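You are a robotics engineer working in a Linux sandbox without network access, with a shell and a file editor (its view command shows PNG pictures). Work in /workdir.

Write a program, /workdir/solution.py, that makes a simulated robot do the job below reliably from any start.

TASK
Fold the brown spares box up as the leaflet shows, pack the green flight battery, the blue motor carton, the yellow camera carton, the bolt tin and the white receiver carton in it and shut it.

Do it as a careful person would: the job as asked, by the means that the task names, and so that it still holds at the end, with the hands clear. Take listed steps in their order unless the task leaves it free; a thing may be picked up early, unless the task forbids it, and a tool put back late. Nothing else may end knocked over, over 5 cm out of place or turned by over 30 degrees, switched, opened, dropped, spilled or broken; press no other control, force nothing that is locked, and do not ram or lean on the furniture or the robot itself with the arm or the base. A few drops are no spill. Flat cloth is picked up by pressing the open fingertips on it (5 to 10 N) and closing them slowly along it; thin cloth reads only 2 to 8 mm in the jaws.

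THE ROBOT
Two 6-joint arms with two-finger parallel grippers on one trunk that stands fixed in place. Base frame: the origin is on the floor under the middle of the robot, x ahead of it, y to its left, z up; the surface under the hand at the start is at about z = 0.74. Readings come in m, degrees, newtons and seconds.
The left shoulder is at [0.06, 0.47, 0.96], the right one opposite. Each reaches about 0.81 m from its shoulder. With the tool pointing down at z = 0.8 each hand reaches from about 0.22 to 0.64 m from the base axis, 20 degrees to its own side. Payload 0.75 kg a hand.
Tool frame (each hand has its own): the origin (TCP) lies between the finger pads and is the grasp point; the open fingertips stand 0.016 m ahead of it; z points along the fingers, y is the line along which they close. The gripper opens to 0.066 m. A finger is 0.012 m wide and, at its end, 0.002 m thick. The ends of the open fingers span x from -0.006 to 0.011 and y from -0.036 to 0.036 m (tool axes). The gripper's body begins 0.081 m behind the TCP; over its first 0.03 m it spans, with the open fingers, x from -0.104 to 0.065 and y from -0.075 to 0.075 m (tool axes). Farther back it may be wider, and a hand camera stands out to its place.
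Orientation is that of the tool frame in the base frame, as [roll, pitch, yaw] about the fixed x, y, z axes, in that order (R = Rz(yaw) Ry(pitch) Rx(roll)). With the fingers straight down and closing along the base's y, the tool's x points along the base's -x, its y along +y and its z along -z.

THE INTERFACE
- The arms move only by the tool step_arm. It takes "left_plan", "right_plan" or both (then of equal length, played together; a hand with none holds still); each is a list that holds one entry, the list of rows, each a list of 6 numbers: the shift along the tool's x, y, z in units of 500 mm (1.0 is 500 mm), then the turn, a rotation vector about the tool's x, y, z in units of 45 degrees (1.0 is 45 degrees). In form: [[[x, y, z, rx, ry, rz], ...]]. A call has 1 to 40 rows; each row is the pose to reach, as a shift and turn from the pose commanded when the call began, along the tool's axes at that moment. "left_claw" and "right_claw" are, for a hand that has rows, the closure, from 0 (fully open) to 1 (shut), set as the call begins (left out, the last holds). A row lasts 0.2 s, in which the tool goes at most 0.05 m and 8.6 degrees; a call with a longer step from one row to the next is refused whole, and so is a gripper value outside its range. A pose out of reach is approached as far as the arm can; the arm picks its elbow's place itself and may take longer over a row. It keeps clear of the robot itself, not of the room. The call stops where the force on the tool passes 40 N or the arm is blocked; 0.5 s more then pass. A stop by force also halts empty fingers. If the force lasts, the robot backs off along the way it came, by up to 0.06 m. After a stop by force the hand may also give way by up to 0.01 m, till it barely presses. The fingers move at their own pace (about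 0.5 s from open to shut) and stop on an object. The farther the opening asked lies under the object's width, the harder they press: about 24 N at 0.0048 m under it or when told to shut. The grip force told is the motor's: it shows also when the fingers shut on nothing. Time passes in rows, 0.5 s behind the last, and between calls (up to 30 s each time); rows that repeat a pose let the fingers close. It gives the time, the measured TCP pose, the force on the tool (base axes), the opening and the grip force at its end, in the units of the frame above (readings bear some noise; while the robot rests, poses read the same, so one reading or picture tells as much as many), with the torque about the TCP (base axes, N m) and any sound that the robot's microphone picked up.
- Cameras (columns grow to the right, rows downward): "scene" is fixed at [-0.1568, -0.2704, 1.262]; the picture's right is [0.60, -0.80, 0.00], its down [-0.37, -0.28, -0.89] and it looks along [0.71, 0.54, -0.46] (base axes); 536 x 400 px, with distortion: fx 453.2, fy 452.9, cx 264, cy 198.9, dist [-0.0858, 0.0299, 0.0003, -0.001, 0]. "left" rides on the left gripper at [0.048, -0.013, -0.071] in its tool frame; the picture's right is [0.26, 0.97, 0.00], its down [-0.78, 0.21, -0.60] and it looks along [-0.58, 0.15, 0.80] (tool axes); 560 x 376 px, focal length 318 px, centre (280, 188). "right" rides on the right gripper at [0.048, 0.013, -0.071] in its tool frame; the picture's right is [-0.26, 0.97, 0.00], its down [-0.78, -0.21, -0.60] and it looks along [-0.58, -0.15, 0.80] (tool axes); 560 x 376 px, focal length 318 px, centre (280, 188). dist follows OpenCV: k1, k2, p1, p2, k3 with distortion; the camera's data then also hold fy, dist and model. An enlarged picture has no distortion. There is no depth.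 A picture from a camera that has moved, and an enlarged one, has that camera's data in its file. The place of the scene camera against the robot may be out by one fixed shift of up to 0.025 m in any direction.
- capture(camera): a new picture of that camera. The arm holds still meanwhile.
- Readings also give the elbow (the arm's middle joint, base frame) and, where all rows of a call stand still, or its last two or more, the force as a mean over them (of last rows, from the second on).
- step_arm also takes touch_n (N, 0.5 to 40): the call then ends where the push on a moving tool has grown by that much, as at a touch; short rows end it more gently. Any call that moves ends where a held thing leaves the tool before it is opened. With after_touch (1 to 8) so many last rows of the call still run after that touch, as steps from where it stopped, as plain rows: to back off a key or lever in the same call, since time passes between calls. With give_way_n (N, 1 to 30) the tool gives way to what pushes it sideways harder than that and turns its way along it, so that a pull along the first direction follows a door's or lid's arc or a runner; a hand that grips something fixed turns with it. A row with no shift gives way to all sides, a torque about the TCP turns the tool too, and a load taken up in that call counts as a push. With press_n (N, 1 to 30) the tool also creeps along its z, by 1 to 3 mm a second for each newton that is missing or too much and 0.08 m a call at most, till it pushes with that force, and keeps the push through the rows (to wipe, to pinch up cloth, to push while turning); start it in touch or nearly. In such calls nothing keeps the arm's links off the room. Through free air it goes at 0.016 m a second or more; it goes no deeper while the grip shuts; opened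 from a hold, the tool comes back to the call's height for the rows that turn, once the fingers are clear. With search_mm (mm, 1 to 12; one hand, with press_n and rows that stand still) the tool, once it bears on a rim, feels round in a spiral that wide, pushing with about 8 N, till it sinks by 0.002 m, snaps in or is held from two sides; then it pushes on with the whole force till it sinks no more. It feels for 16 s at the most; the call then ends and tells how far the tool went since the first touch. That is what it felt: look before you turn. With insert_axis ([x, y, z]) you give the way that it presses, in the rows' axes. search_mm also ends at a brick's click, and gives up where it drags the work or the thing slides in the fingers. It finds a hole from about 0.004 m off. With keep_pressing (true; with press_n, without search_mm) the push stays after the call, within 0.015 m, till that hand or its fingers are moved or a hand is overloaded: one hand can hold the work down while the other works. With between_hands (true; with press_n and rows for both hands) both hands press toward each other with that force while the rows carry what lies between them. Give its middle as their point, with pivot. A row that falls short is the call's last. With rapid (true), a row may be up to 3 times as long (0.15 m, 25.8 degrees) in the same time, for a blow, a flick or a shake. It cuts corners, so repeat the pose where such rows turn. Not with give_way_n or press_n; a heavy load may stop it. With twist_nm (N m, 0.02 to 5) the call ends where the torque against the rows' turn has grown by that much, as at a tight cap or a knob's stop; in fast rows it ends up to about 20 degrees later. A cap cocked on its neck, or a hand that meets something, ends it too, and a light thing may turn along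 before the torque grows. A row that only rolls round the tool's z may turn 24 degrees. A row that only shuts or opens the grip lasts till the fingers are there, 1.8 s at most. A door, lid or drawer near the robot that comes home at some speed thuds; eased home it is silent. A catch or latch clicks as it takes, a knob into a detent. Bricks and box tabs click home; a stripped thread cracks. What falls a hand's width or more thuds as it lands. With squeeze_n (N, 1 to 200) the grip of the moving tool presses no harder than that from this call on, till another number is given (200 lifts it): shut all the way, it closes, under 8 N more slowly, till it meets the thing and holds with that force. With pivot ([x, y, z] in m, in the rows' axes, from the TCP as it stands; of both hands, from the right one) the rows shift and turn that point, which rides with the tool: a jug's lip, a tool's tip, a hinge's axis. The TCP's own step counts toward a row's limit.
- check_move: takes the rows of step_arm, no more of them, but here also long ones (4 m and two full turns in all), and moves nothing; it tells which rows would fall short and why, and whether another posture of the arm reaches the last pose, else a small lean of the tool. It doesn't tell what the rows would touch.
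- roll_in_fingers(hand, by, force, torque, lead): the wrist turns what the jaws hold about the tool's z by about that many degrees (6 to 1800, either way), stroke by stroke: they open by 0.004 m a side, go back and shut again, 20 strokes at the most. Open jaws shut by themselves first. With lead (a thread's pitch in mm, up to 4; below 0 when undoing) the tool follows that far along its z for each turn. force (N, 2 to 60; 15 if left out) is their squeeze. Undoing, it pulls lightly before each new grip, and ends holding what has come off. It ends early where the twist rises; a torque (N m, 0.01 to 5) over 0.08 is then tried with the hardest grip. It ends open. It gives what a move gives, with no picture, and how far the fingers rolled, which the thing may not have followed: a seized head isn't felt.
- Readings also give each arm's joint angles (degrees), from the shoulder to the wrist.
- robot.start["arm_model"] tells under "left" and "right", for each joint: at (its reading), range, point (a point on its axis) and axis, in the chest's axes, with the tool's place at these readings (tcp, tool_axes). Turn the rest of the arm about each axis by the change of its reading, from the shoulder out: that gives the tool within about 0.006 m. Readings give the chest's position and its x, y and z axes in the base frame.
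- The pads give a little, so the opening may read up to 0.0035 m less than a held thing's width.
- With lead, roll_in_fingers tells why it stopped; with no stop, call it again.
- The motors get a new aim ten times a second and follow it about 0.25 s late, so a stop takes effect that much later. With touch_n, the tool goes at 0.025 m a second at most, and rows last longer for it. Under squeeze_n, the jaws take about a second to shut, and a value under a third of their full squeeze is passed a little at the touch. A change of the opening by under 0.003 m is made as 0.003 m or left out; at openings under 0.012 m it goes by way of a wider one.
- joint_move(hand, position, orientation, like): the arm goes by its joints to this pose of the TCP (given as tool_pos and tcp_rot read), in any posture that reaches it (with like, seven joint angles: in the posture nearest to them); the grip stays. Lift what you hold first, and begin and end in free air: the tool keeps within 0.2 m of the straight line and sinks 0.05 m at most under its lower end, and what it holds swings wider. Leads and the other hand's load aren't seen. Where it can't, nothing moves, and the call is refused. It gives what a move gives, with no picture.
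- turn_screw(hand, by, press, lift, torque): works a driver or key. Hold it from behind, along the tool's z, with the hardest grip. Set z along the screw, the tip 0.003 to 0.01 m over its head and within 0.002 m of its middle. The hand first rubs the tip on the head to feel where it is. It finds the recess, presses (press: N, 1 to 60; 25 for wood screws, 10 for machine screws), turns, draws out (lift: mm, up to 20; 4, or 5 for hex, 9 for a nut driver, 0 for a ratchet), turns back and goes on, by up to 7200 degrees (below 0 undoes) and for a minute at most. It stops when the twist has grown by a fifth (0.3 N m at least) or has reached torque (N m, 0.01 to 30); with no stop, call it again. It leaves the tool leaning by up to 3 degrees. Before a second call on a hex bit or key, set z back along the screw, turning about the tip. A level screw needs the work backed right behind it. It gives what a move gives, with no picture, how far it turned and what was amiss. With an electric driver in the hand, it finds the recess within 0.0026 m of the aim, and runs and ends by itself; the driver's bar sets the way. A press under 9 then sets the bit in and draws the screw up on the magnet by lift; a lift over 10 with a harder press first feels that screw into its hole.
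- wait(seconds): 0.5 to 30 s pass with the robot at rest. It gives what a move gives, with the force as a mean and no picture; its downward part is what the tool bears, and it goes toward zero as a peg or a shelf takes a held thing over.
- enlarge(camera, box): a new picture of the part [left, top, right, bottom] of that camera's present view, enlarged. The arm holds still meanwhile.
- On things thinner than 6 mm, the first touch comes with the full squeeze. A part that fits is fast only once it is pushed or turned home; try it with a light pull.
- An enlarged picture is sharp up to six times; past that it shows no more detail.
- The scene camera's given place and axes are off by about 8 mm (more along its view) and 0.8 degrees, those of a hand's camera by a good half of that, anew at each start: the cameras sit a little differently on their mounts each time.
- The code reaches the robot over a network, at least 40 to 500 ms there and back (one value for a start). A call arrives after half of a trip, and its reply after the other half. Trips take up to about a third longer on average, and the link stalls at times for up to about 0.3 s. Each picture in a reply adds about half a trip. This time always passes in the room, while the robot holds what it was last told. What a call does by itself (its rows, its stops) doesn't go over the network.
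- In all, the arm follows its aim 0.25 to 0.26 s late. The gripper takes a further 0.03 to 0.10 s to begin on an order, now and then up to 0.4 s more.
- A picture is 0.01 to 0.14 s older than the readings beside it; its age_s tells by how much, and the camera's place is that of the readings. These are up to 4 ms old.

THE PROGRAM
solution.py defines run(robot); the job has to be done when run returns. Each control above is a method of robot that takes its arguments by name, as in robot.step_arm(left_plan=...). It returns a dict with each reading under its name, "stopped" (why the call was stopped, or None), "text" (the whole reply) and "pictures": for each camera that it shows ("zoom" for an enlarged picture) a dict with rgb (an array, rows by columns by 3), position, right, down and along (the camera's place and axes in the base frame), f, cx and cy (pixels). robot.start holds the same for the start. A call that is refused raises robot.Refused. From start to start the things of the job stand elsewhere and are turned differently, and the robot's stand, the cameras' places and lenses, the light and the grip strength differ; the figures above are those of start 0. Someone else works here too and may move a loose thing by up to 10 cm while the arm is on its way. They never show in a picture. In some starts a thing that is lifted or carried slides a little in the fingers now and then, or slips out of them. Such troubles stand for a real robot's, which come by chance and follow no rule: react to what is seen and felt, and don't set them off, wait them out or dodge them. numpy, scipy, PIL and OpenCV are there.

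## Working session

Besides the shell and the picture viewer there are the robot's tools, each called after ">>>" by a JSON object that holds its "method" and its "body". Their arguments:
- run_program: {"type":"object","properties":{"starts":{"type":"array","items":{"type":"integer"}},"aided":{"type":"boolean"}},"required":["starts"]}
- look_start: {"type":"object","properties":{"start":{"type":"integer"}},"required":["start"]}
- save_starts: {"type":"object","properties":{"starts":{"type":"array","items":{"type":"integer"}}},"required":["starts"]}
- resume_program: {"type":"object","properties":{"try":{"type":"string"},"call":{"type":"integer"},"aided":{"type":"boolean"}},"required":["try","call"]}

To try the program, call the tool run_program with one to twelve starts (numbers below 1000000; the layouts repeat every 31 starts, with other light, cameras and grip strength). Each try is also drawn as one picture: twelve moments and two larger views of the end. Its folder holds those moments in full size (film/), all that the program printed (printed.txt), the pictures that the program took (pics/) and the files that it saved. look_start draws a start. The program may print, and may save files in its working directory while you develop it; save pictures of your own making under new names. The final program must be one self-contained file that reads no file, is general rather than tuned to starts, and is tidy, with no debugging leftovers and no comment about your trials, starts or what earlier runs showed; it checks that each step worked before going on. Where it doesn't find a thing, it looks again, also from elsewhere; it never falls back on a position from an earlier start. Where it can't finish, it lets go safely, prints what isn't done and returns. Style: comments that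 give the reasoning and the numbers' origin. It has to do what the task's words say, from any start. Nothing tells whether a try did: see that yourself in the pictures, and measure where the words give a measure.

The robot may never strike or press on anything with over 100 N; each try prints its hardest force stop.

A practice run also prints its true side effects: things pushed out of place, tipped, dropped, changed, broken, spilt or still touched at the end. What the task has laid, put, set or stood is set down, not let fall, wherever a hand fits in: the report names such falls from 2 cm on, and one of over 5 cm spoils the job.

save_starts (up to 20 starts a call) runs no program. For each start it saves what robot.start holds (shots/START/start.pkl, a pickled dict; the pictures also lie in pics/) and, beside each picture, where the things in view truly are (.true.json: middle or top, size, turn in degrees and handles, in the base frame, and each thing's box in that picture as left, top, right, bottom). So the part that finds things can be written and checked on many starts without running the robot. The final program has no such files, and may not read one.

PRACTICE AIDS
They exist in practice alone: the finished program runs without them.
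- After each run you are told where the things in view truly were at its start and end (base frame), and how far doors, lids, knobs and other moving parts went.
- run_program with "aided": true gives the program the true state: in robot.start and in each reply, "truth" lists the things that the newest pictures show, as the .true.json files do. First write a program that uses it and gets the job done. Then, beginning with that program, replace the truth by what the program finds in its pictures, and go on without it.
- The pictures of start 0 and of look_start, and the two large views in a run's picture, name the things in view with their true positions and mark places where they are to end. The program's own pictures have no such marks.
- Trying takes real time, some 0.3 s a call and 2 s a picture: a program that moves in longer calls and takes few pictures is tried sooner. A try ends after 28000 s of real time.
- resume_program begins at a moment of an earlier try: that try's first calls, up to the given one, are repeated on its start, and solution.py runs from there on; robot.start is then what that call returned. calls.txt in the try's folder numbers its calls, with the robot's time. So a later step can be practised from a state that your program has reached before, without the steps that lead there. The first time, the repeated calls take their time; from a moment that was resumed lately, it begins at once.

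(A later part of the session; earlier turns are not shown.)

```bash
cd /workdir && ls -la . src exp && cat b l parts.txt
```

```text
.:
total 43552
drwxr-xr-x  8 agent agent     4096 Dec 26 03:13 .
drwxr-xr-x 22 root  root      4096 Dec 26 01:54 ..
-rw-r--r--  1 agent agent     1019 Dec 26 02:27 an1.py
-rw-r--r--  1 agent agent      653 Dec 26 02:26 an2.py
-rw-r--r--  1 agent agent     1179 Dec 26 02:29 an3.py
-rw-r--r--  1 agent agent     3723 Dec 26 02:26 an4.py
-rwxr-xr-x  1 agent agent      197 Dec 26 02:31 b
-rw-r--r--  1 agent agent      245 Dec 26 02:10 build.py
-rw-r--r--  1 agent agent 41389575 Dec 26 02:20 cal1.pkl
drwxr-xr-x  2 agent agent     4096 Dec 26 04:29 exp
-rwxr-xr-x  1 agent agent      213 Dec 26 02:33 l
-rw-r--r--  1 agent agent   429309 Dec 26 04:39 m0.png
-rw-r--r--  1 agent agent  2642180 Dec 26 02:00 m1.png
-rw-r--r--  1 agent agent       23 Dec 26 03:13 parts.txt
drwxr-xr-x  2 agent agent     4096 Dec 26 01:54 pics
drwxr-xr-x 40 agent agent     4096 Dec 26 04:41 runs
-rw-r--r--  1 agent agent      538 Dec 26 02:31 sheet.py
drwxr-xr-x 33 agent agent     4096 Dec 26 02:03 shots
-rw-r--r--  1 agent agent    46394 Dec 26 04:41 solution.py
drwxr-xr-x  2 agent agent     4096 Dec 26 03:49 src
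drwxr-xr-x  3 agent agent     4096 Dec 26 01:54 start0
-rw-r--r--  1 agent agent      553 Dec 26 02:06 tools_rect.py

exp:
total 116
drwxr-xr-x 2 agent agent 4096 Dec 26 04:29 .
drwxr-xr-x 8 agent agent 4096 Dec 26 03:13 ..
-rw-r--r-- 1 agent agent 3017 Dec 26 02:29 blank_old.py
-rw-r--r-- 1 agent agent 5022 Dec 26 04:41 dev.py
-rw-r--r-- 1 agent agent 2445 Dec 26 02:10 e1.py
-rw-r--r-- 1 agent agent  973 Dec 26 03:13 e10.py
-rw-r--r-- 1 agent agent 1830 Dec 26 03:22 e11.py
-rw-r--r-- 1 agent agent 2057 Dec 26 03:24 e12.py
-rw-r--r-- 1 agent agent  738 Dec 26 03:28 e13.py
-rw-r--r-- 1 agent agent  558 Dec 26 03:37 e14.py
-rw-r--r-- 1 agent agent  937 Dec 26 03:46 e15.py
-rw-r--r-- 1 agent agent 1331 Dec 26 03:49 e16.py
-rw-r--r-- 1 agent agent 1561 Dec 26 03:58 e17.py
-rw-r--r-- 1 agent agent 1102 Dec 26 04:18 e18.py
-rw-r--r-- 1 agent agent 1525 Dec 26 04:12 e19.py
-rw-r--r-- 1 agent agent  416 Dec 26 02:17 e2.py
-rw-r--r-- 1 agent agent 1412 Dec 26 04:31 e20.py
-rw-r--r-- 1 agent agent  723 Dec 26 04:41 e21.py
-rw-r--r-- 1 agent agent 2427 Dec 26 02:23 e3.py
-rw-r--r-- 1 agent agent 1743 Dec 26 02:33 e4.py
-rw-r--r-- 1 agent agent 1572 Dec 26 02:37 e5.py
-rw-r--r-- 1 agent agent 1336 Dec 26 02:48 e6.py
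-rw-r--r-- 1 agent agent 1575 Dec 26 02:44 e7.py
-rw-r--r-- 1 agent agent 1509 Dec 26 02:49 e8.py
-rw-r--r-- 1 agent agent 2468 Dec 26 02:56 e9.py
-rw-r--r-- 1 agent agent 3494 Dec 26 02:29 kin_old.py
-rw-r--r-- 1 agent agent  648 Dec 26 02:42 off.py
-rw-r--r-- 1 agent agent  807 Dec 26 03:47 rectall.py

src:
total 64
drwxr-xr-x 2 agent agent  4096 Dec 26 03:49 .
drwxr-xr-x 8 agent agent  4096 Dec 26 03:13 ..
-rw-r--r-- 1 agent agent 10819 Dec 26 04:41 arm.py
-rw-r--r-- 1 agent agent  3017 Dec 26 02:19 blank.py
-rw-r--r-- 1 agent agent  3092 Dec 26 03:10 box.py
-rw-r--r-- 1 agent agent 11060 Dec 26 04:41 fold.py
-rw-r--r-- 1 agent agent  4302 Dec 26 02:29 kin.py
-rw-r--r-- 1 agent agent  9357 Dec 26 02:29 see.py
-rw-r--r-- 1 agent agent  2134 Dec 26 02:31 survey.py
#!/bin/bash
cd /workdir; python3 build.py src/kin.py src/arm.py src/see.py src/survey.py $(cat parts.txt 2>/dev/null) exp/dev.py "$@"; python3 -c "import ast;ast.parse(open('solution.py').read())"
#!/bin/bash
cd /workdir; d=$(ls -d runs/* | tail -1); echo $d; cat $d/log.txt | sed 's/np.float64//g; s/  */ /g' | cut -c1-${W:-300}; ls $d/s_*.png >/dev/null 2>&1 && python3 sheet.py ${1:-4} ${2:-380} $d/s_*.png
src/box.py src/fold.py
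```

```bash
cd /workdir && cat src/box.py src/fold.py
```

```text
from see import *
# ---------------------------------------------------------------- the box

def mirrored(half):
    return list(half) + [(-x, y) for x, y in half[::-1]]


def panel_table():
    """name: (parent, a point of the crease, the way the flat panel leaves it, outline), in mm on
    the flat blank, from a rectified picture of it. The origin is the middle of the floor, on the
    table; y runs toward the lid."""
    table = {
        "floor": (None, (0, 0), (0, 1), mirrored([(96.5, -91.5), (96.5, 91.5)])),
        "front wall": ("floor", (0, -91.5), (0, -1), mirrored([(98.3, -142.6), (98.3, -91.5)])),
        "wall top": ("front wall", (0, -142.6), (0, -1), mirrored([(94.3, -148.9), (94.3, -142.6)])),
        "inner wall": ("wall top", (0, -148.9), (0, -1),
                       mirrored([(36, -200), (38, -203), (69, -203), (71, -200), (90.8, -200), (94, -148.9)])),
        "back wall": ("floor", (0, 91.5), (0, 1), mirrored([(96.5, 91.5), (96.5, 142.5)])),
        "lid": ("back wall", (0, 142.5), (0, 1), mirrored([(92.7, 142.5), (92.7, 315.5)])),
        "lid flap": ("lid", (0, 315.5), (0, 1), mirrored([(87, 315.5), (76, 359.6)])),
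    }
    ear = [(100.3, 88), (146, 88), (146, 128), (136.5, 148), (100.3, 148)]
    wing = [(92, 149.6), (101, 151.3), (109.5, 157), (118, 167.5), (127, 182), (135, 197.5), (135, 293), (92, 309.6)]
    for name, s in (("right", 1), ("left", -1)):
        def placed(outline, t=1):
            return [(s * x, t * y) for x, y in outline][::s * t]
        table[name + " side"] = ("floor", (s * 96.5, 0), (s, 0), placed([(96.5, -89.2), (148, -89.2), (148, 89.2), (96.5, 89.2)]))
        table[name + " front ear"] = (name + " side", (s * 123, -88), (0, -1), placed(ear, -1))
        table[name + " back ear"] = (name + " side", (s * 123, 88), (0, 1), placed(ear))
        table[name + " lid wing"] = ("lid", (s * 92, 245), (s, 0), placed(wing))
    return table


class Panel:
    def __init__(self, parent, point, outward, outline):
        self.parent, self.outline = parent, np.array(outline) * MM
        x = np.r_[outward, 0.0]
        # The crease's frame: x leaves it along the flat panel, z is up. Card bends at its middle.
        self.crease = pose(np.c_[x, np.cross(Z, x), Z], np.r_[np.array(point) * MM, CARD / 2])
        self.length = ((np.array(outline) - point) @ outward).max()

    def folded(self, angle):
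        return self.crease @ pose(spin(1, -np.radians(angle))) @ inv(self.crease)


PANELS = {name: Panel(*row) for name, row in panel_table().items()}


class Box:
    """Where the box is and how far each crease is bent."""

    def __init__(self, place, angles=None):
        self.place = place
        self.angle = dict.fromkeys(PANELS, 0.0) | (angles or {})

    def frame(self, name):
        """Takes points of the flat blank to where they are on this panel."""
        panel = PANELS[name]
        return self.place if panel.parent is None else self.frame(panel.parent) @ panel.folded(self.angle[name])

    def crease(self, name):
        return self.frame(PANELS[name].parent) @ PANELS[name].crease
from box import *
# ---------------------------------------------------------------- folding

class Stance:
    """A hand that works across a crease: the jaws close at right angles to it.

    Places are in mm from the crease: x outward, z up. 'roll' tips the hand's top inward, about
    the crease. Free choices, made for the arm's sake: which finger is the outer one ('flip'),
    the place along the crease, and a lean about the line along which the jaws close."""

    INNER, MIDDLE, OUTER = -1, 0, 1

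    def __init__(self, arm, frame, flip, lean, along=0):
        self.arm, self.frame, self.flip, self.lean, self.along = arm, frame, flip, lean, along

    def tip(self, which, width):
        """The lowest point of that fingertip; its edge is 10 mm wide."""
        return finger(which * self.flip, width * MM) + X * 5 * MM * np.clip(-self.lean / 5, -1, 1)

    def at(self, which, x, z, roll, width):
        R = self.frame[:3, :3] @ spin(1, -np.radians(roll))
        R = tool(np.zeros(3), np.zeros(3), -R[:, 2], self.flip * R[:, 0])[:3, :3] @ spin(1, np.radians(self.lean))
        return pose(R, apply(self.frame, np.array([x, self.along, z]) * MM) - R @ self.tip(which, width))

    def where(self, which):
        """x and z of a fingertip, as the readings have it."""
        return apply(inv(self.frame) @ self.arm.now, self.tip(which, self.arm.width / MM))[::2] / MM

    def ease(self, keys):
        return ease(self.arm, [self.at(*key) for key in keys]) - abs(self.lean) / 5


def ease(arm, poses):
    """The least margin of the joints over the poses; more than 20 degrees is of no use."""
    q, least = None, 20.0
    for T in poses:
        q = arm.solve(T, q)
        if q is None:
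            return -180.0
        least = min(least, arm.margin(q))
    return least


def best_stance(arms, frame, keys, places=(0,), leans=(0, 10, -10, 20, -20, 30, -30, 40, -40)):
    options = [Stance(arm, frame, flip, lean, along) for arm in arms for flip in (1, -1)
               for lean in leans for along in places]
    scores = [s.ease(keys) - abs(s.along) / 20 for s in options]
    return options[int(np.argmax(scores))], max(scores)


def polar(r, angle, out=0.0):
    """The point r mm up a panel that stands at this angle, 'out' mm off its outer side."""
    a = np.radians(angle)
    return r * np.cos(a) + out * np.sin(a), r * np.sin(a) - out * np.cos(a)


PRESS = 17  # N on the fingertip that holds the blank down


def bear(rig, st, which, x, z, roll, width, force=PRESS):
    """Set one fingertip down at x, z and press with it. Returns where the readings have it."""
    arm, tip = st.arm, st.tip(which, width)
    arm.press, arm.drag = 0, np.zeros(3)
    path = rig.trace(arm, [st.at(which, x, z + 4, roll, width), st.at(which, x, z, roll, width)], 0.005, tip)
    rig.play({arm: path}, loaded=True, rest=0)
    arm.press, arm.press_at = force, tip
    rig.play({arm: [arm.aim]}, loaded=True, rest=0)
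    return st.where(which)


class Rocker:
    """A hand whose inner fingertip pins the blank beside a crease while the hand rolls about that
    tip and the jaws move. Both jaws move alike, so the hand has to go along with them."""

    def __init__(self, rig, st, back, wide, height):
        self.rig, self.st, self.arm, self.roll = rig, st, st.arm, 0.0
        flat = height < 3
        if st.arm.lost:
            rig.jump(st.arm, st.arm.solve(st.at(st.INNER, -back, height + 55, 0, wide), st.arm.q))
        rig.move(st.arm, st.at(st.INNER, -back, height + 18, 0, wide), st.at(st.INNER, -back, height + 8, 0, wide),
                 step=0.015, width=wide * MM, squeeze_n=200)
        x, z = -back - 0.7 * (st.where(st.INNER)[0] + back), 0.0
        if flat:  # feel the card and the table, so that the outer tip just grazes the table
            z = bear(rig, st, st.INNER, x, 0, 0, wide, 8)[1]
            table = bear(rig, st, st.OUTER, x + wide, z - 3, -5, wide, 8)[1]
            self.roll = np.degrees((table + 0.1 - z) / wide)
        self.x, self.z = bear(rig, st, st.INNER, x, z, self.roll, wide)
        note(rig, st, f"down {self.roll:.1f}")

    @property
    def width(self):
        return self.arm.width / MM

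    def to(self, roll, width, shut=0.0, squeeze=7, pace=3.5, press=PRESS):
        """Roll while the jaws go to 'width'; they are told to shut by 'shut' mm more. Under 8 N
        they close 2.8 mm in a row, and they open faster than the arm can follow."""
        st, arm = self.st, self.arm
        for _ in range(2):
            n = int(max(abs(roll - self.roll) / pace, (self.width - width) / 2.8)) + 1
            path = [arm.aim]
            for k in range(1, n + 1):
                w = width if width > self.width else self.width + (width - self.width) * k / n
                path.append(arm.solve(st.at(st.INNER, self.x, self.z, self.roll + (roll - self.roll) * k / n, w), path[-1]))
                if path[-1] is None:
                    raise Trouble(f"the {arm.side} hand cannot roll there")
            arm.press, arm.press_at = press, st.tip(st.INNER, width)
            # While the jaws squeeze, a pull inward moves their load from the pinning finger to the outer one.
            arm.drag = -st.frame[:3, 0] * (0.33 if shut else 0)
            try:
                self.rig.play({arm: path[1:]}, {arm: (width - shut) * MM}, loaded=True, rest=0, squeeze_n=squeeze)
                self.roll = roll
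                break
            except Slipped:  # the panel's edge has begun to slide on the finger, as it has to
                x, z = st.where(st.OUTER) - st.where(st.INNER)
                self.roll = np.degrees(np.arctan2(z, x))
        note(self.rig, st, f"{roll:.0f}/{width:.0f}")

    def leave(self, clear):
        """Open to 'clear' in steps while the hand rolls back: a rolled hand that opens at once rams
        its lower fingertip into the table. The blank stays pinned until the panel has sprung back."""
        clear = min(clear, 62)
        self.to(self.roll - 4, self.width, press=10)
        while self.width < clear or self.roll > 20:
            width = min(self.width + min(9 / max(np.sin(np.radians(self.roll)), 0.1), 20), 66)
            self.to(min(0.9 * self.roll, max(clear - width, 0) + 8), width, squeeze=200, pace=8, press=9)
        self.arm.press = 0
        self.rig.move(self.arm, self.st.at(self.st.INNER, self.x, 14, 0, 66), step=0.015, rest=0)
        note(self.rig, self.st, "left")


def sprung(angle):
    """Where a crease comes to rest after it was bent this far."""
    return 0.6 * (angle - 13)


def carried(length, back, up, roll):
    """The opening at this roll if the panel's edge sticks to the outer finger 'up' mm above the tip."""
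    a = np.radians(roll)
    along, across = back * np.cos(a), back * np.sin(a) + up
    return along + np.sqrt(max(length ** 2 - across ** 2, 0))


def peel(rig, st, length):
    """Raise a flat panel: the outer fingertip grips its 3 mm cut edge and carries it round."""
    back = 8
    hand = Rocker(rig, st, back, min(back + length + 7, 66), 0)
    level = hand.roll
    hand.to(level, back + length, 8, 11)
    hand.to(level + 4, hand.width, 8, 11, pace=1)
    hand.to(20, hand.width - 1, 7, 11)
    hand.to(42, hand.width - 3.5, 5, 9)
    hand.leave(back + length)


def bend(rig, st, length, angle, most):
    """Take a panel that stands off the table on to 'most' degrees. A low one is first carried by
    its edge, since it slides on the finger only when 50 degrees steeper than the hand's roll.
    Then the outer tip pushes it round the crease."""
    edge, height = polar(length, angle, 1.5)
    back = min(61.5 - edge, length + 4)
    hand = Rocker(rig, st, back, 66, height)
    r = 0.62 * back
    ways = [np.add(polar(r, a, 1.5), (back, -3)) for a in np.linspace(90, most, 2 + int((most - 90) / 30))]
    ways = [(np.degrees(np.arctan2(v, u)), np.hypot(u, v)) for u, v in ways]
    if angle < 55:
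        hand.to(0, back + edge, 5)
        for roll in (22, 44):
            hand.to(roll, max(carried(length, back, height - 3, roll), hand.width - 10), 3)
        steeper = np.degrees(np.arcsin(min((0.7 * back + height - 3) / length, 1)))
        if steeper < 46:
            ways, most = [], 44 + steeper
        else:
            ways = [(44, back * np.sin(np.radians(most - 5)) / np.sin(np.radians(most - 49)))]
    for roll, width in ways:
        while hand.width > width + 2:
            before = hand.width
            share = min(1, 12 / (before - width))
            hand.to(hand.roll + (roll - hand.roll) * share, before + (width - before) * share)
            if hand.width > before - 0.4 * share * (before - width):
                break
    hand.leave(back + max(polar(length, sprung(most) - 8)[0], 0) + 3)


def pin(rig, arm, point):
    """Hold the blank down at this point with both open fingertips."""
    out = unit((point - arm.chain.shoulder) * [1, 1, 0])
    options = [[tool(TIP + X * 5 * MM, point + Z * z, rot(np.cross(out, Z), lean) @ -Z, np.cross(Z, out)) for z in (0.08, 0.01, 0)]
               for lean in (10, 20, 30, 40, 50)]
    above, near, down = max(options, key=lambda poses: ease(arm, poses) - 10 * np.linalg.norm(poses[0][:2, 2]))
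    rig.swing(arm, arm.solve(above), width=OPEN)
    rig.move(arm, near, step=0.02)
    rig.move(arm, down, step=0.005, rest=0)
    arm.press, arm.press_at, arm.drag = 14, TIP, np.zeros(3)
    rig.play({arm: [arm.aim]}, loaded=True)


def unpin(rig, arm):
    arm.press = 0
    rig.move(arm, shifted(arm.goal, Z * 0.01), shifted(arm.goal, Z * 0.08), step=0.015, loaded=True)


def fold_ear(rig, arm, box, name, most=155):
    """One finger takes the ear round its upright crease. Once the ear points into the box it would
    push the side open, so the other finger stands outside the side, and the jaws close on the two."""
    side = PANELS[name].parent
    frame, ahead = box.crease(side), np.sign(PANELS[name].crease[1, 0] * PANELS[side].crease[0, 0])
    ways = [(42, polar(51, box.angle[side])[0] + 18)]
    for a in np.linspace(0, most, 6):
        n = np.array(polar(0, a, 1))
        # The finger's section at the ear's top edge: 22 mm wide, 2 to 11 mm behind its inner tip.
        u, v = polar(40, a, 1.5 + max(-n @ (u, v) for u in (-11, 11) for v in (2, 11)))
        ways.append((u, -v))

    def poses(st):
        out = []
        for (u, x), z in zip([ways[0]] + ways + [ways[-2]] * 2, [75] + [27] * (len(ways) + 1) + [75]):
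            st.along = ahead * (88 + u)
            out.append(st.at(st.INNER, x, z, 0, 3 - x if (u, x) == ways[-1] else 43))
        return out

    st = max((Stance(arm, frame, flip, lean) for flip in (1, -1) for lean in (0, 10, -10)),
             key=lambda st: ease(arm, poses(st)) - abs(st.lean) / 2)
    path = poses(st)
    rig.swing(arm, arm.solve(path[0]), width=43 * MM)
    rig.move(arm, *path[1:-3], step=0.012, rest=0)
    note(rig, st, "round")
    rig.move(arm, path[-3], step=0.004, width=(3 - ways[-1][1]) * MM, squeeze_n=7)
    note(rig, st, "most")
    rig.move(arm, *path[-2:], step=0.015, width=50 * MM, squeeze_n=200)


def note(*a):
    pass
```

```bash
cd /workdir && cat src/kin.py src/arm.py
```

```text
import numpy as np
import cv2
from scipy.optimize import least_squares
from scipy.spatial.transform import Rotation as Rot

MM = 1e-3
X, Y, Z = np.eye(3)


# ---------------------------------------------------------------- geometry

def unit(v):
    v = np.asarray(v, float)
    return v / np.linalg.norm(v)


def rot(axis, deg):
    return cv2.Rodrigues(unit(axis) * np.radians(deg))[0]


def rotvec(R):
    return Rot.from_matrix(R).as_rotvec()


def pose(R=None, p=(0, 0, 0)):
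    T = np.eye(4)
    if R is not None:
        T[:3, :3] = R
    T[:3, 3] = p
    return T


def inv(T):
    return pose(T[:3, :3].T, -T[:3, :3].T @ T[:3, 3])


def apply(T, points):
    return np.asarray(points, float) @ T[:3, :3].T + T[:3, 3]


def nudge(x):
    """The pose of a shift x[:3] (m) and a rotation vector x[3:] (radians)."""
    return pose(cv2.Rodrigues(np.array(x[3:6], float))[0], x[:3])


def hinge(point, axis, deg):
    R = rot(axis, deg)
    return pose(R, point - R @ np.asarray(point, float))


def shifted(T, d):
    return pose(T[:3, :3], T[:3, 3] + d)


def gap(A, B):
    """Distance (m) and angle (degrees) between two poses."""
    c = (np.trace(A[:3, :3].T @ B[:3, :3]) - 1) / 2
    return np.linalg.norm(A[:3, 3] - B[:3, 3]), np.degrees(np.arccos(np.clip(c, -1, 1)))


def blend(A, B, t, about=(0, 0, 0)):
    """The pose at t between A and B; the point 'about' (tool axes) goes straight."""
    R = A[:3, :3] @ cv2.Rodrigues(t * rotvec(A[:3, :3].T @ B[:3, :3]))[0]
    return pose(R, (1 - t) * apply(A, about) + t * apply(B, about) - R @ about)


def spin(i, a):
    """Rotation by a (radians) about the coordinate axis i."""
    j, k = (i + 1) % 3, (i + 2) % 3
    R = np.eye(3)
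    R[j, j] = R[k, k] = np.cos(a)
    R[k, j] = np.sin(a)
    R[j, k] = -R[k, j]
    return R


class Chain:
    """Kinematics of one arm. The link lengths are those of robot.start["arm_model"];
    its third joint is fixed and left out. The right arm mirrors the left."""

    UPPER, FORE, HAND = np.array([0.06, 0, 0.3]), 0.3, 0.2
    FLANGE = np.array([[0, 0, 1.0], [0, 1, 0], [-1, 0, 0]])

    def __init__(self, side, start):
        model = start["arm_model"][side]
        self.sign = -1.0 if side == "left" else 1.0
        self.shoulder = np.add(model["point"][1], start["chest position"])
        self.limits = np.radians(np.delete(model["range"], 2, 0))

    def links(self, q):
        """Tool pose, joint axes and a point on each axis."""
        s = self.sign
        waist = spin(2, s * q[0])
        elbow = self.shoulder + waist @ spin(1, q[1]) @ self.UPPER
        fore = waist @ spin(1, q[1] + q[2] - np.pi / 2)
        wrist = elbow + fore[:, 0] * self.FORE
        rolled = fore @ spin(0, s * q[3])
        hand = rolled @ spin(1, q[4]) @ spin(0, s * q[5])
        axes = [s * Z, waist[:, 1], waist[:, 1], s * fore[:, 0], rolled[:, 1], s * hand[:, 0]]
        points = [self.shoulder, self.shoulder, elbow, wrist, wrist, wrist]
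        return pose(hand @ self.FLANGE, wrist + hand[:, 0] * self.HAND), np.array(axes), np.array(points)

    def forward(self, q):
        return self.links(q)[0]

    def inverse(self, T, near=None):
        """Joint angles for T with the elbow up, or None. Of the two wrist postures it takes
        the one nearest to 'near', else the one with the wrist bent down."""
        s = self.sign
        w = T[:3, 3] - T[:3, 2] * self.HAND - self.shoulder
        heading, r, d = np.arctan2(w[1], w[0]), np.hypot(w[0], w[1]), np.linalg.norm(w)
        upper = np.linalg.norm(self.UPPER)
        c = (upper ** 2 + d ** 2 - self.FORE ** 2) / (2 * upper * d)
        if abs(c) > 1:
            return None
        lean = np.arctan2(r, w[2]) - np.arccos(c) - np.arctan2(self.UPPER[0], self.UPPER[2])
        elbow = spin(1, lean) @ self.UPPER
        pitch = np.arctan2(elbow[2] - w[2], r - elbow[0])
        M = (spin(2, heading) @ spin(1, pitch)).T @ T[:3, :3] @ self.FLANGE.T
        both = [np.array([s * heading, lean, pitch - lean + np.pi / 2,
                          s * np.arctan2(k * M[1, 0], -k * M[2, 0]),
                          k * np.arccos(np.clip(M[0, 0], -1, 1)),
                          s * np.arctan2(k * M[0, 1], k * M[0, 2])]) for k in (1, -1)]
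        return both[0] if near is None else min(both, key=lambda q: np.abs(q - near).sum())
from kin import *
# ---------------------------------------------------------------- the arms

class Trouble(Exception):
    """A step did not work."""


class Stopped(Trouble):
    """The robot ended a move by itself."""


class Slipped(Stopped):
    """What the fingers held has left them."""


# The fingers as the scene camera shows them (tool axes, m): each ends in an edge 10 mm wide and
# 1.3 mm thick, 16 mm ahead of the TCP. From there back the inner face falls away by 0.095, the
# outer face by 0.43, and the two narrow sides by 0.2 (+x) and 0.35 (-x).
TIP = np.array([3.6, 0, 16]) * MM
OPEN = 66 * MM


def finger(k, width=OPEN):
    """The middle of the inner edge of the fingertip on the side k (+1 or -1) of the tool's y."""
    return TIP + [0, k * width / 2, 0]


def claw_for(width):
    return float(np.clip(1 - width / OPEN, 0, 1))


def tool(point, at, along, across):
    """Tool pose with its own 'point' at 'at', the fingers along 'along', y near 'across'."""
    z = unit(along)
    y = unit(across - z * np.dot(across, z))
    R = np.c_[np.cross(y, z), y, z]
    return pose(R, at - R @ point)


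class Arm:
    """One arm, driven by where its fingers truly are.

    A joint comes to rest short of its command by its friction and its sag, both measured from
    commands and readings in free air, so every row is sent that much farther. The zero errors
    of the joints and the camera's seat are found anew at each start (see calibrate)."""

    FRICTION = np.radians([0.16, 1.09, 0.43, 0.08, 0.16, 0.11])
    SAG = np.radians([0, 2.75, 1.8, 2.07, 2.45, 0])  # per metre of level lever
    STIFFNESS = np.array([170, 195, 300, 75, 135, 10.0])  # N m per radian
    press, press_at = 0.0, TIP  # newtons with which this point of the tool bears down
    drag = np.zeros(3)  # how hard it pulls along the table meanwhile, as a share of that
    lost = False  # after a stop the commanded pose is known to some millimetres only

    def __init__(self, side, start):
        self.side = side
        self.chain = Chain(side, start)
        self.zero = np.zeros(6)   # true joint angles less the readings
        self.seat = np.eye(4)     # true tool frame in the frame that the joints give
        self.read(start)
        self.told_mount = inv(self.reading) @ camera_pose(start["pictures"][side])
        self.mount = self.told_mount
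        self.command = self.reading
        self.aim = self.q         # joint angles last aimed at
        self.slack = np.zeros(6)  # where each joint stands in its friction band, -1 to 1
        self.drift = np.zeros(3)  # what the command has to lie beside the model's

    def read(self, reply):
        R = Rot.from_euler("xyz", reply[self.side + "_tcp_rot"], degrees=True).as_matrix()
        self.reading = pose(R, reply[self.side + "_tool_pos"])
        coarse = np.radians(np.delete(reply[self.side + "_joint angles"], 2))
        fine = self.chain.inverse(self.reading, coarse)
        self.q = fine if fine is not None and np.abs(fine - coarse).max() < 0.03 else coarse
        self.width = reply[self.side + "_gripper_width"]
        self.force = np.array(reply[self.side + "_ft_force"])

    def true(self, q):
        return self.chain.forward(q + self.zero) @ self.seat

    @property
    def now(self):
        return self.true(self.q)

    @property
    def goal(self):
        return self.true(self.aim)

    def solve(self, T, near=None):
        q = self.chain.inverse(T @ inv(self.seat), near)
        return None if q is None else q - self.zero

    def margin(self, q):
        """How many degrees q keeps from the joints' ends, a straight elbow (11.3) and the
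        wrist's singular posture; below 0 it should not be used."""
        if q is None:
            return -180.0
        low, high = self.chain.limits.T
        return np.degrees(min((q - low).min() - 0.07, (high - q).min() - 0.07, q[2] - 0.40, q[4] - 0.14))

    def sag(self, q):
        T, axes, points = self.chain.links(q)
        loads = np.array([points[3]] * 3 + [T[:3, 3]] * 3)
        return self.SAG * (np.cross(loads - points, Z) * axes).sum(1)

    def lean(self, q):
        """How far each joint is to be sent beyond q for the hand to bear down."""
        T, axes, points = self.chain.links(q)
        force = self.press * (self.drag - Z)
        return np.cross(axes, apply(T, self.press_at) - points) @ force / self.STIFFNESS

    def lead(self, q, slack):
        """How far each joint is to be sent ahead for its friction. The shoulder's grows with the
        arm's weight on it; where the hand bears down, the table carries much of that."""
        wrist = self.chain.links(q)[2][3] - self.chain.shoulder
        lead = self.FRICTION * slack
        lead[1] *= (0.33 + 1.8 * np.hypot(*wrist[:2])) * (1 - min(self.press / 17, 1) * (0.7 if slack[1] < 0 else 0.2))
        return lead

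    def rows(self, path, loaded):
        """Commands for a path of joint angles. Under load the reading lags on purpose, so the
        path goes on from the last aim; in free air it goes on from the reading."""
        last, slack, out = self.aim if loaded else self.q, self.slack, []
        for q in path:
            slack = np.clip(slack + (q - last) / np.radians(0.1), -1, 1)
            T = self.chain.forward(q + self.sag(q) + self.lean(q) + self.lead(q, slack))
            out.append((shifted(T, self.drift), q, slack))
            last = q
        return out


class Rig:
    """The robot with both its arms."""

    ROW, TURN = 0.048, 8.3  # the most that a row may go, m and degrees

    def __init__(self, robot):
        self.robot = robot
        self.left, self.right = self.arms = [Arm(s, robot.start) for s in ("left", "right")]
        self.text = ""

    def call(self, name, **args):
        reply = getattr(self.robot, name)(**args)
        if "left_tool_pos" in reply:
            for arm in self.arms:
                arm.read(reply)
            self.text += reply["text"]
        return reply

    def jump(self, arm, q):
        """Go by the joints, in free air. It also makes the commanded pose known exactly."""
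        T = arm.chain.forward(q + arm.sag(q))
        self.call("joint_move", hand=arm.side, position=T[:3, 3].tolist(),
                  orientation=Rot.from_matrix(T[:3, :3]).as_euler("xyz", degrees=True).tolist(),
                  like=np.insert(np.degrees(q), 2, 0).tolist())
        arm.command, arm.aim, arm.drift, arm.lost = T, q, np.zeros(3), False
        arm.slack = np.clip((q - arm.q) / arm.FRICTION, -1, 1)

    def play(self, paths, width=None, loaded=False, rest=1, **options):
        """Send {arm: joint angles for each row}."""
        n = max(len(p) for p in paths.values()) + rest
        plans = {a: a.rows(list(p) + [p[-1]] * (n - len(p)), loaded) for a, p in paths.items()}
        steps = {a: [] for a in plans}
        for i in range(n):  # split the rows that the friction's lead has made too long
            before = {a: plans[a][i - 1][0] if i else a.command for a in plans}
            parts = max(int(max(np.divide(gap(before[a], plans[a][i][0]), (self.ROW, self.TURN)))) + 1
                        for a in plans)
            for a in plans:
                T, q, slack = plans[a][i]
                steps[a] += [(blend(before[a], T, (k + 1) / parts), q, slack) for k in range(parts)]
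        for a, w in (width or {}).items():
            options[a.side + "_claw"] = claw_for(w)
        for first in range(0, len(next(iter(steps.values()))), 40):
            args = dict(options)
            for a in steps:
                moves = [inv(a.command) @ s[0] for s in steps[a][first:first + 40]]
                args[a.side + "_plan"] = [[np.r_[D[:3, 3] / 0.5, np.degrees(rotvec(D[:3, :3])) / 45].tolist()
                                           for D in moves]]
            stopped = self.call("step_arm", **args)["stopped"]
            if stopped:  # both hands' commands are now their measured poses
                for a in self.arms:
                    a.command, a.aim = a.chain.forward(a.q + a.sag(a.q)), a.q
                    a.slack, a.press, a.lost = np.zeros(6), 0.0, True
                raise (Slipped if "left the tool" in stopped else Stopped)(stopped)
            for a in steps:
                a.command, a.aim, a.slack = steps[a][first:first + 40][-1]

    def trace(self, arm, poses, step=0.01, about=TIP):
        """Joint angles along straight lines through the poses, 'step' m (or 300 degrees
        for each metre of it) a row."""
        T, q, path = arm.goal, arm.aim, []
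        for goal in poses:
            d = np.linalg.norm(apply(goal, about) - apply(T, about))
            n = int(max(d / step, gap(T, goal)[1] / min(7.0, 500 * step))) + 1
            for k in range(n):
                q = arm.solve(blend(T, goal, (k + 1) / n, about), q)
                if q is None:
                    raise Trouble(f"the {arm.side} hand does not reach {goal[:3, 3].round(3)}")
                path.append(q)
            T = goal
        return path

    def move(self, arm, *poses, step=0.01, about=TIP, width=None, **options):
        return self.play({arm: self.trace(arm, poses, step, about)},
                         None if width is None else {arm: width}, **options)

    def swing(self, arm, q, width=None):
        """A free move, straight in the joints."""
        n = 1
        while True:
            path = [arm.aim + (q - arm.aim) * k / n for k in range(n + 1)]
            T = [arm.true(p) for p in path]
            if all(np.all(np.less(gap(a, b), (0.035, 7.5))) for a, b in zip(T, T[1:])):
                break
            n += 1 + n // 4
        return self.play({arm: path[1:]}, None if width is None else {arm: width})

    def settle(self, arm, within=1 * MM, about=TIP, tries=4):
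        """In free air, bring the reading to the aim; returns what is left."""
        for i in range(tries + 1):
            off = apply(arm.goal, about) - apply(arm.now, about)
            if np.linalg.norm(off) < within or i == tries:
                return off
            arm.drift = np.clip(arm.drift + 0.6 * off, -0.02, 0.02)
            self.play({arm: [arm.aim]})

    def grip(self, arm, width, rows=3, **options):
        return self.play({arm: [arm.aim] * rows}, {arm: width}, loaded=True, rest=0, **options)

    def look(self, arm):
        """A picture of the hand's camera, with the joint angles at which it was taken."""
        shot = dict(self.call("capture", camera=arm.side)["pictures"][arm.side])
        q = arm.chain.inverse(camera_pose(shot) @ inv(arm.told_mount), arm.q)
        shot["q"] = arm.q if q is None else q
        shot["pose"] = arm.true(shot["q"]) @ arm.mount
        return shot


def camera_pose(shot):
    U, _, V = np.linalg.svd(np.c_[shot["right"], shot["down"], shot["along"]])
    return pose(U @ V, shot["position"])
```

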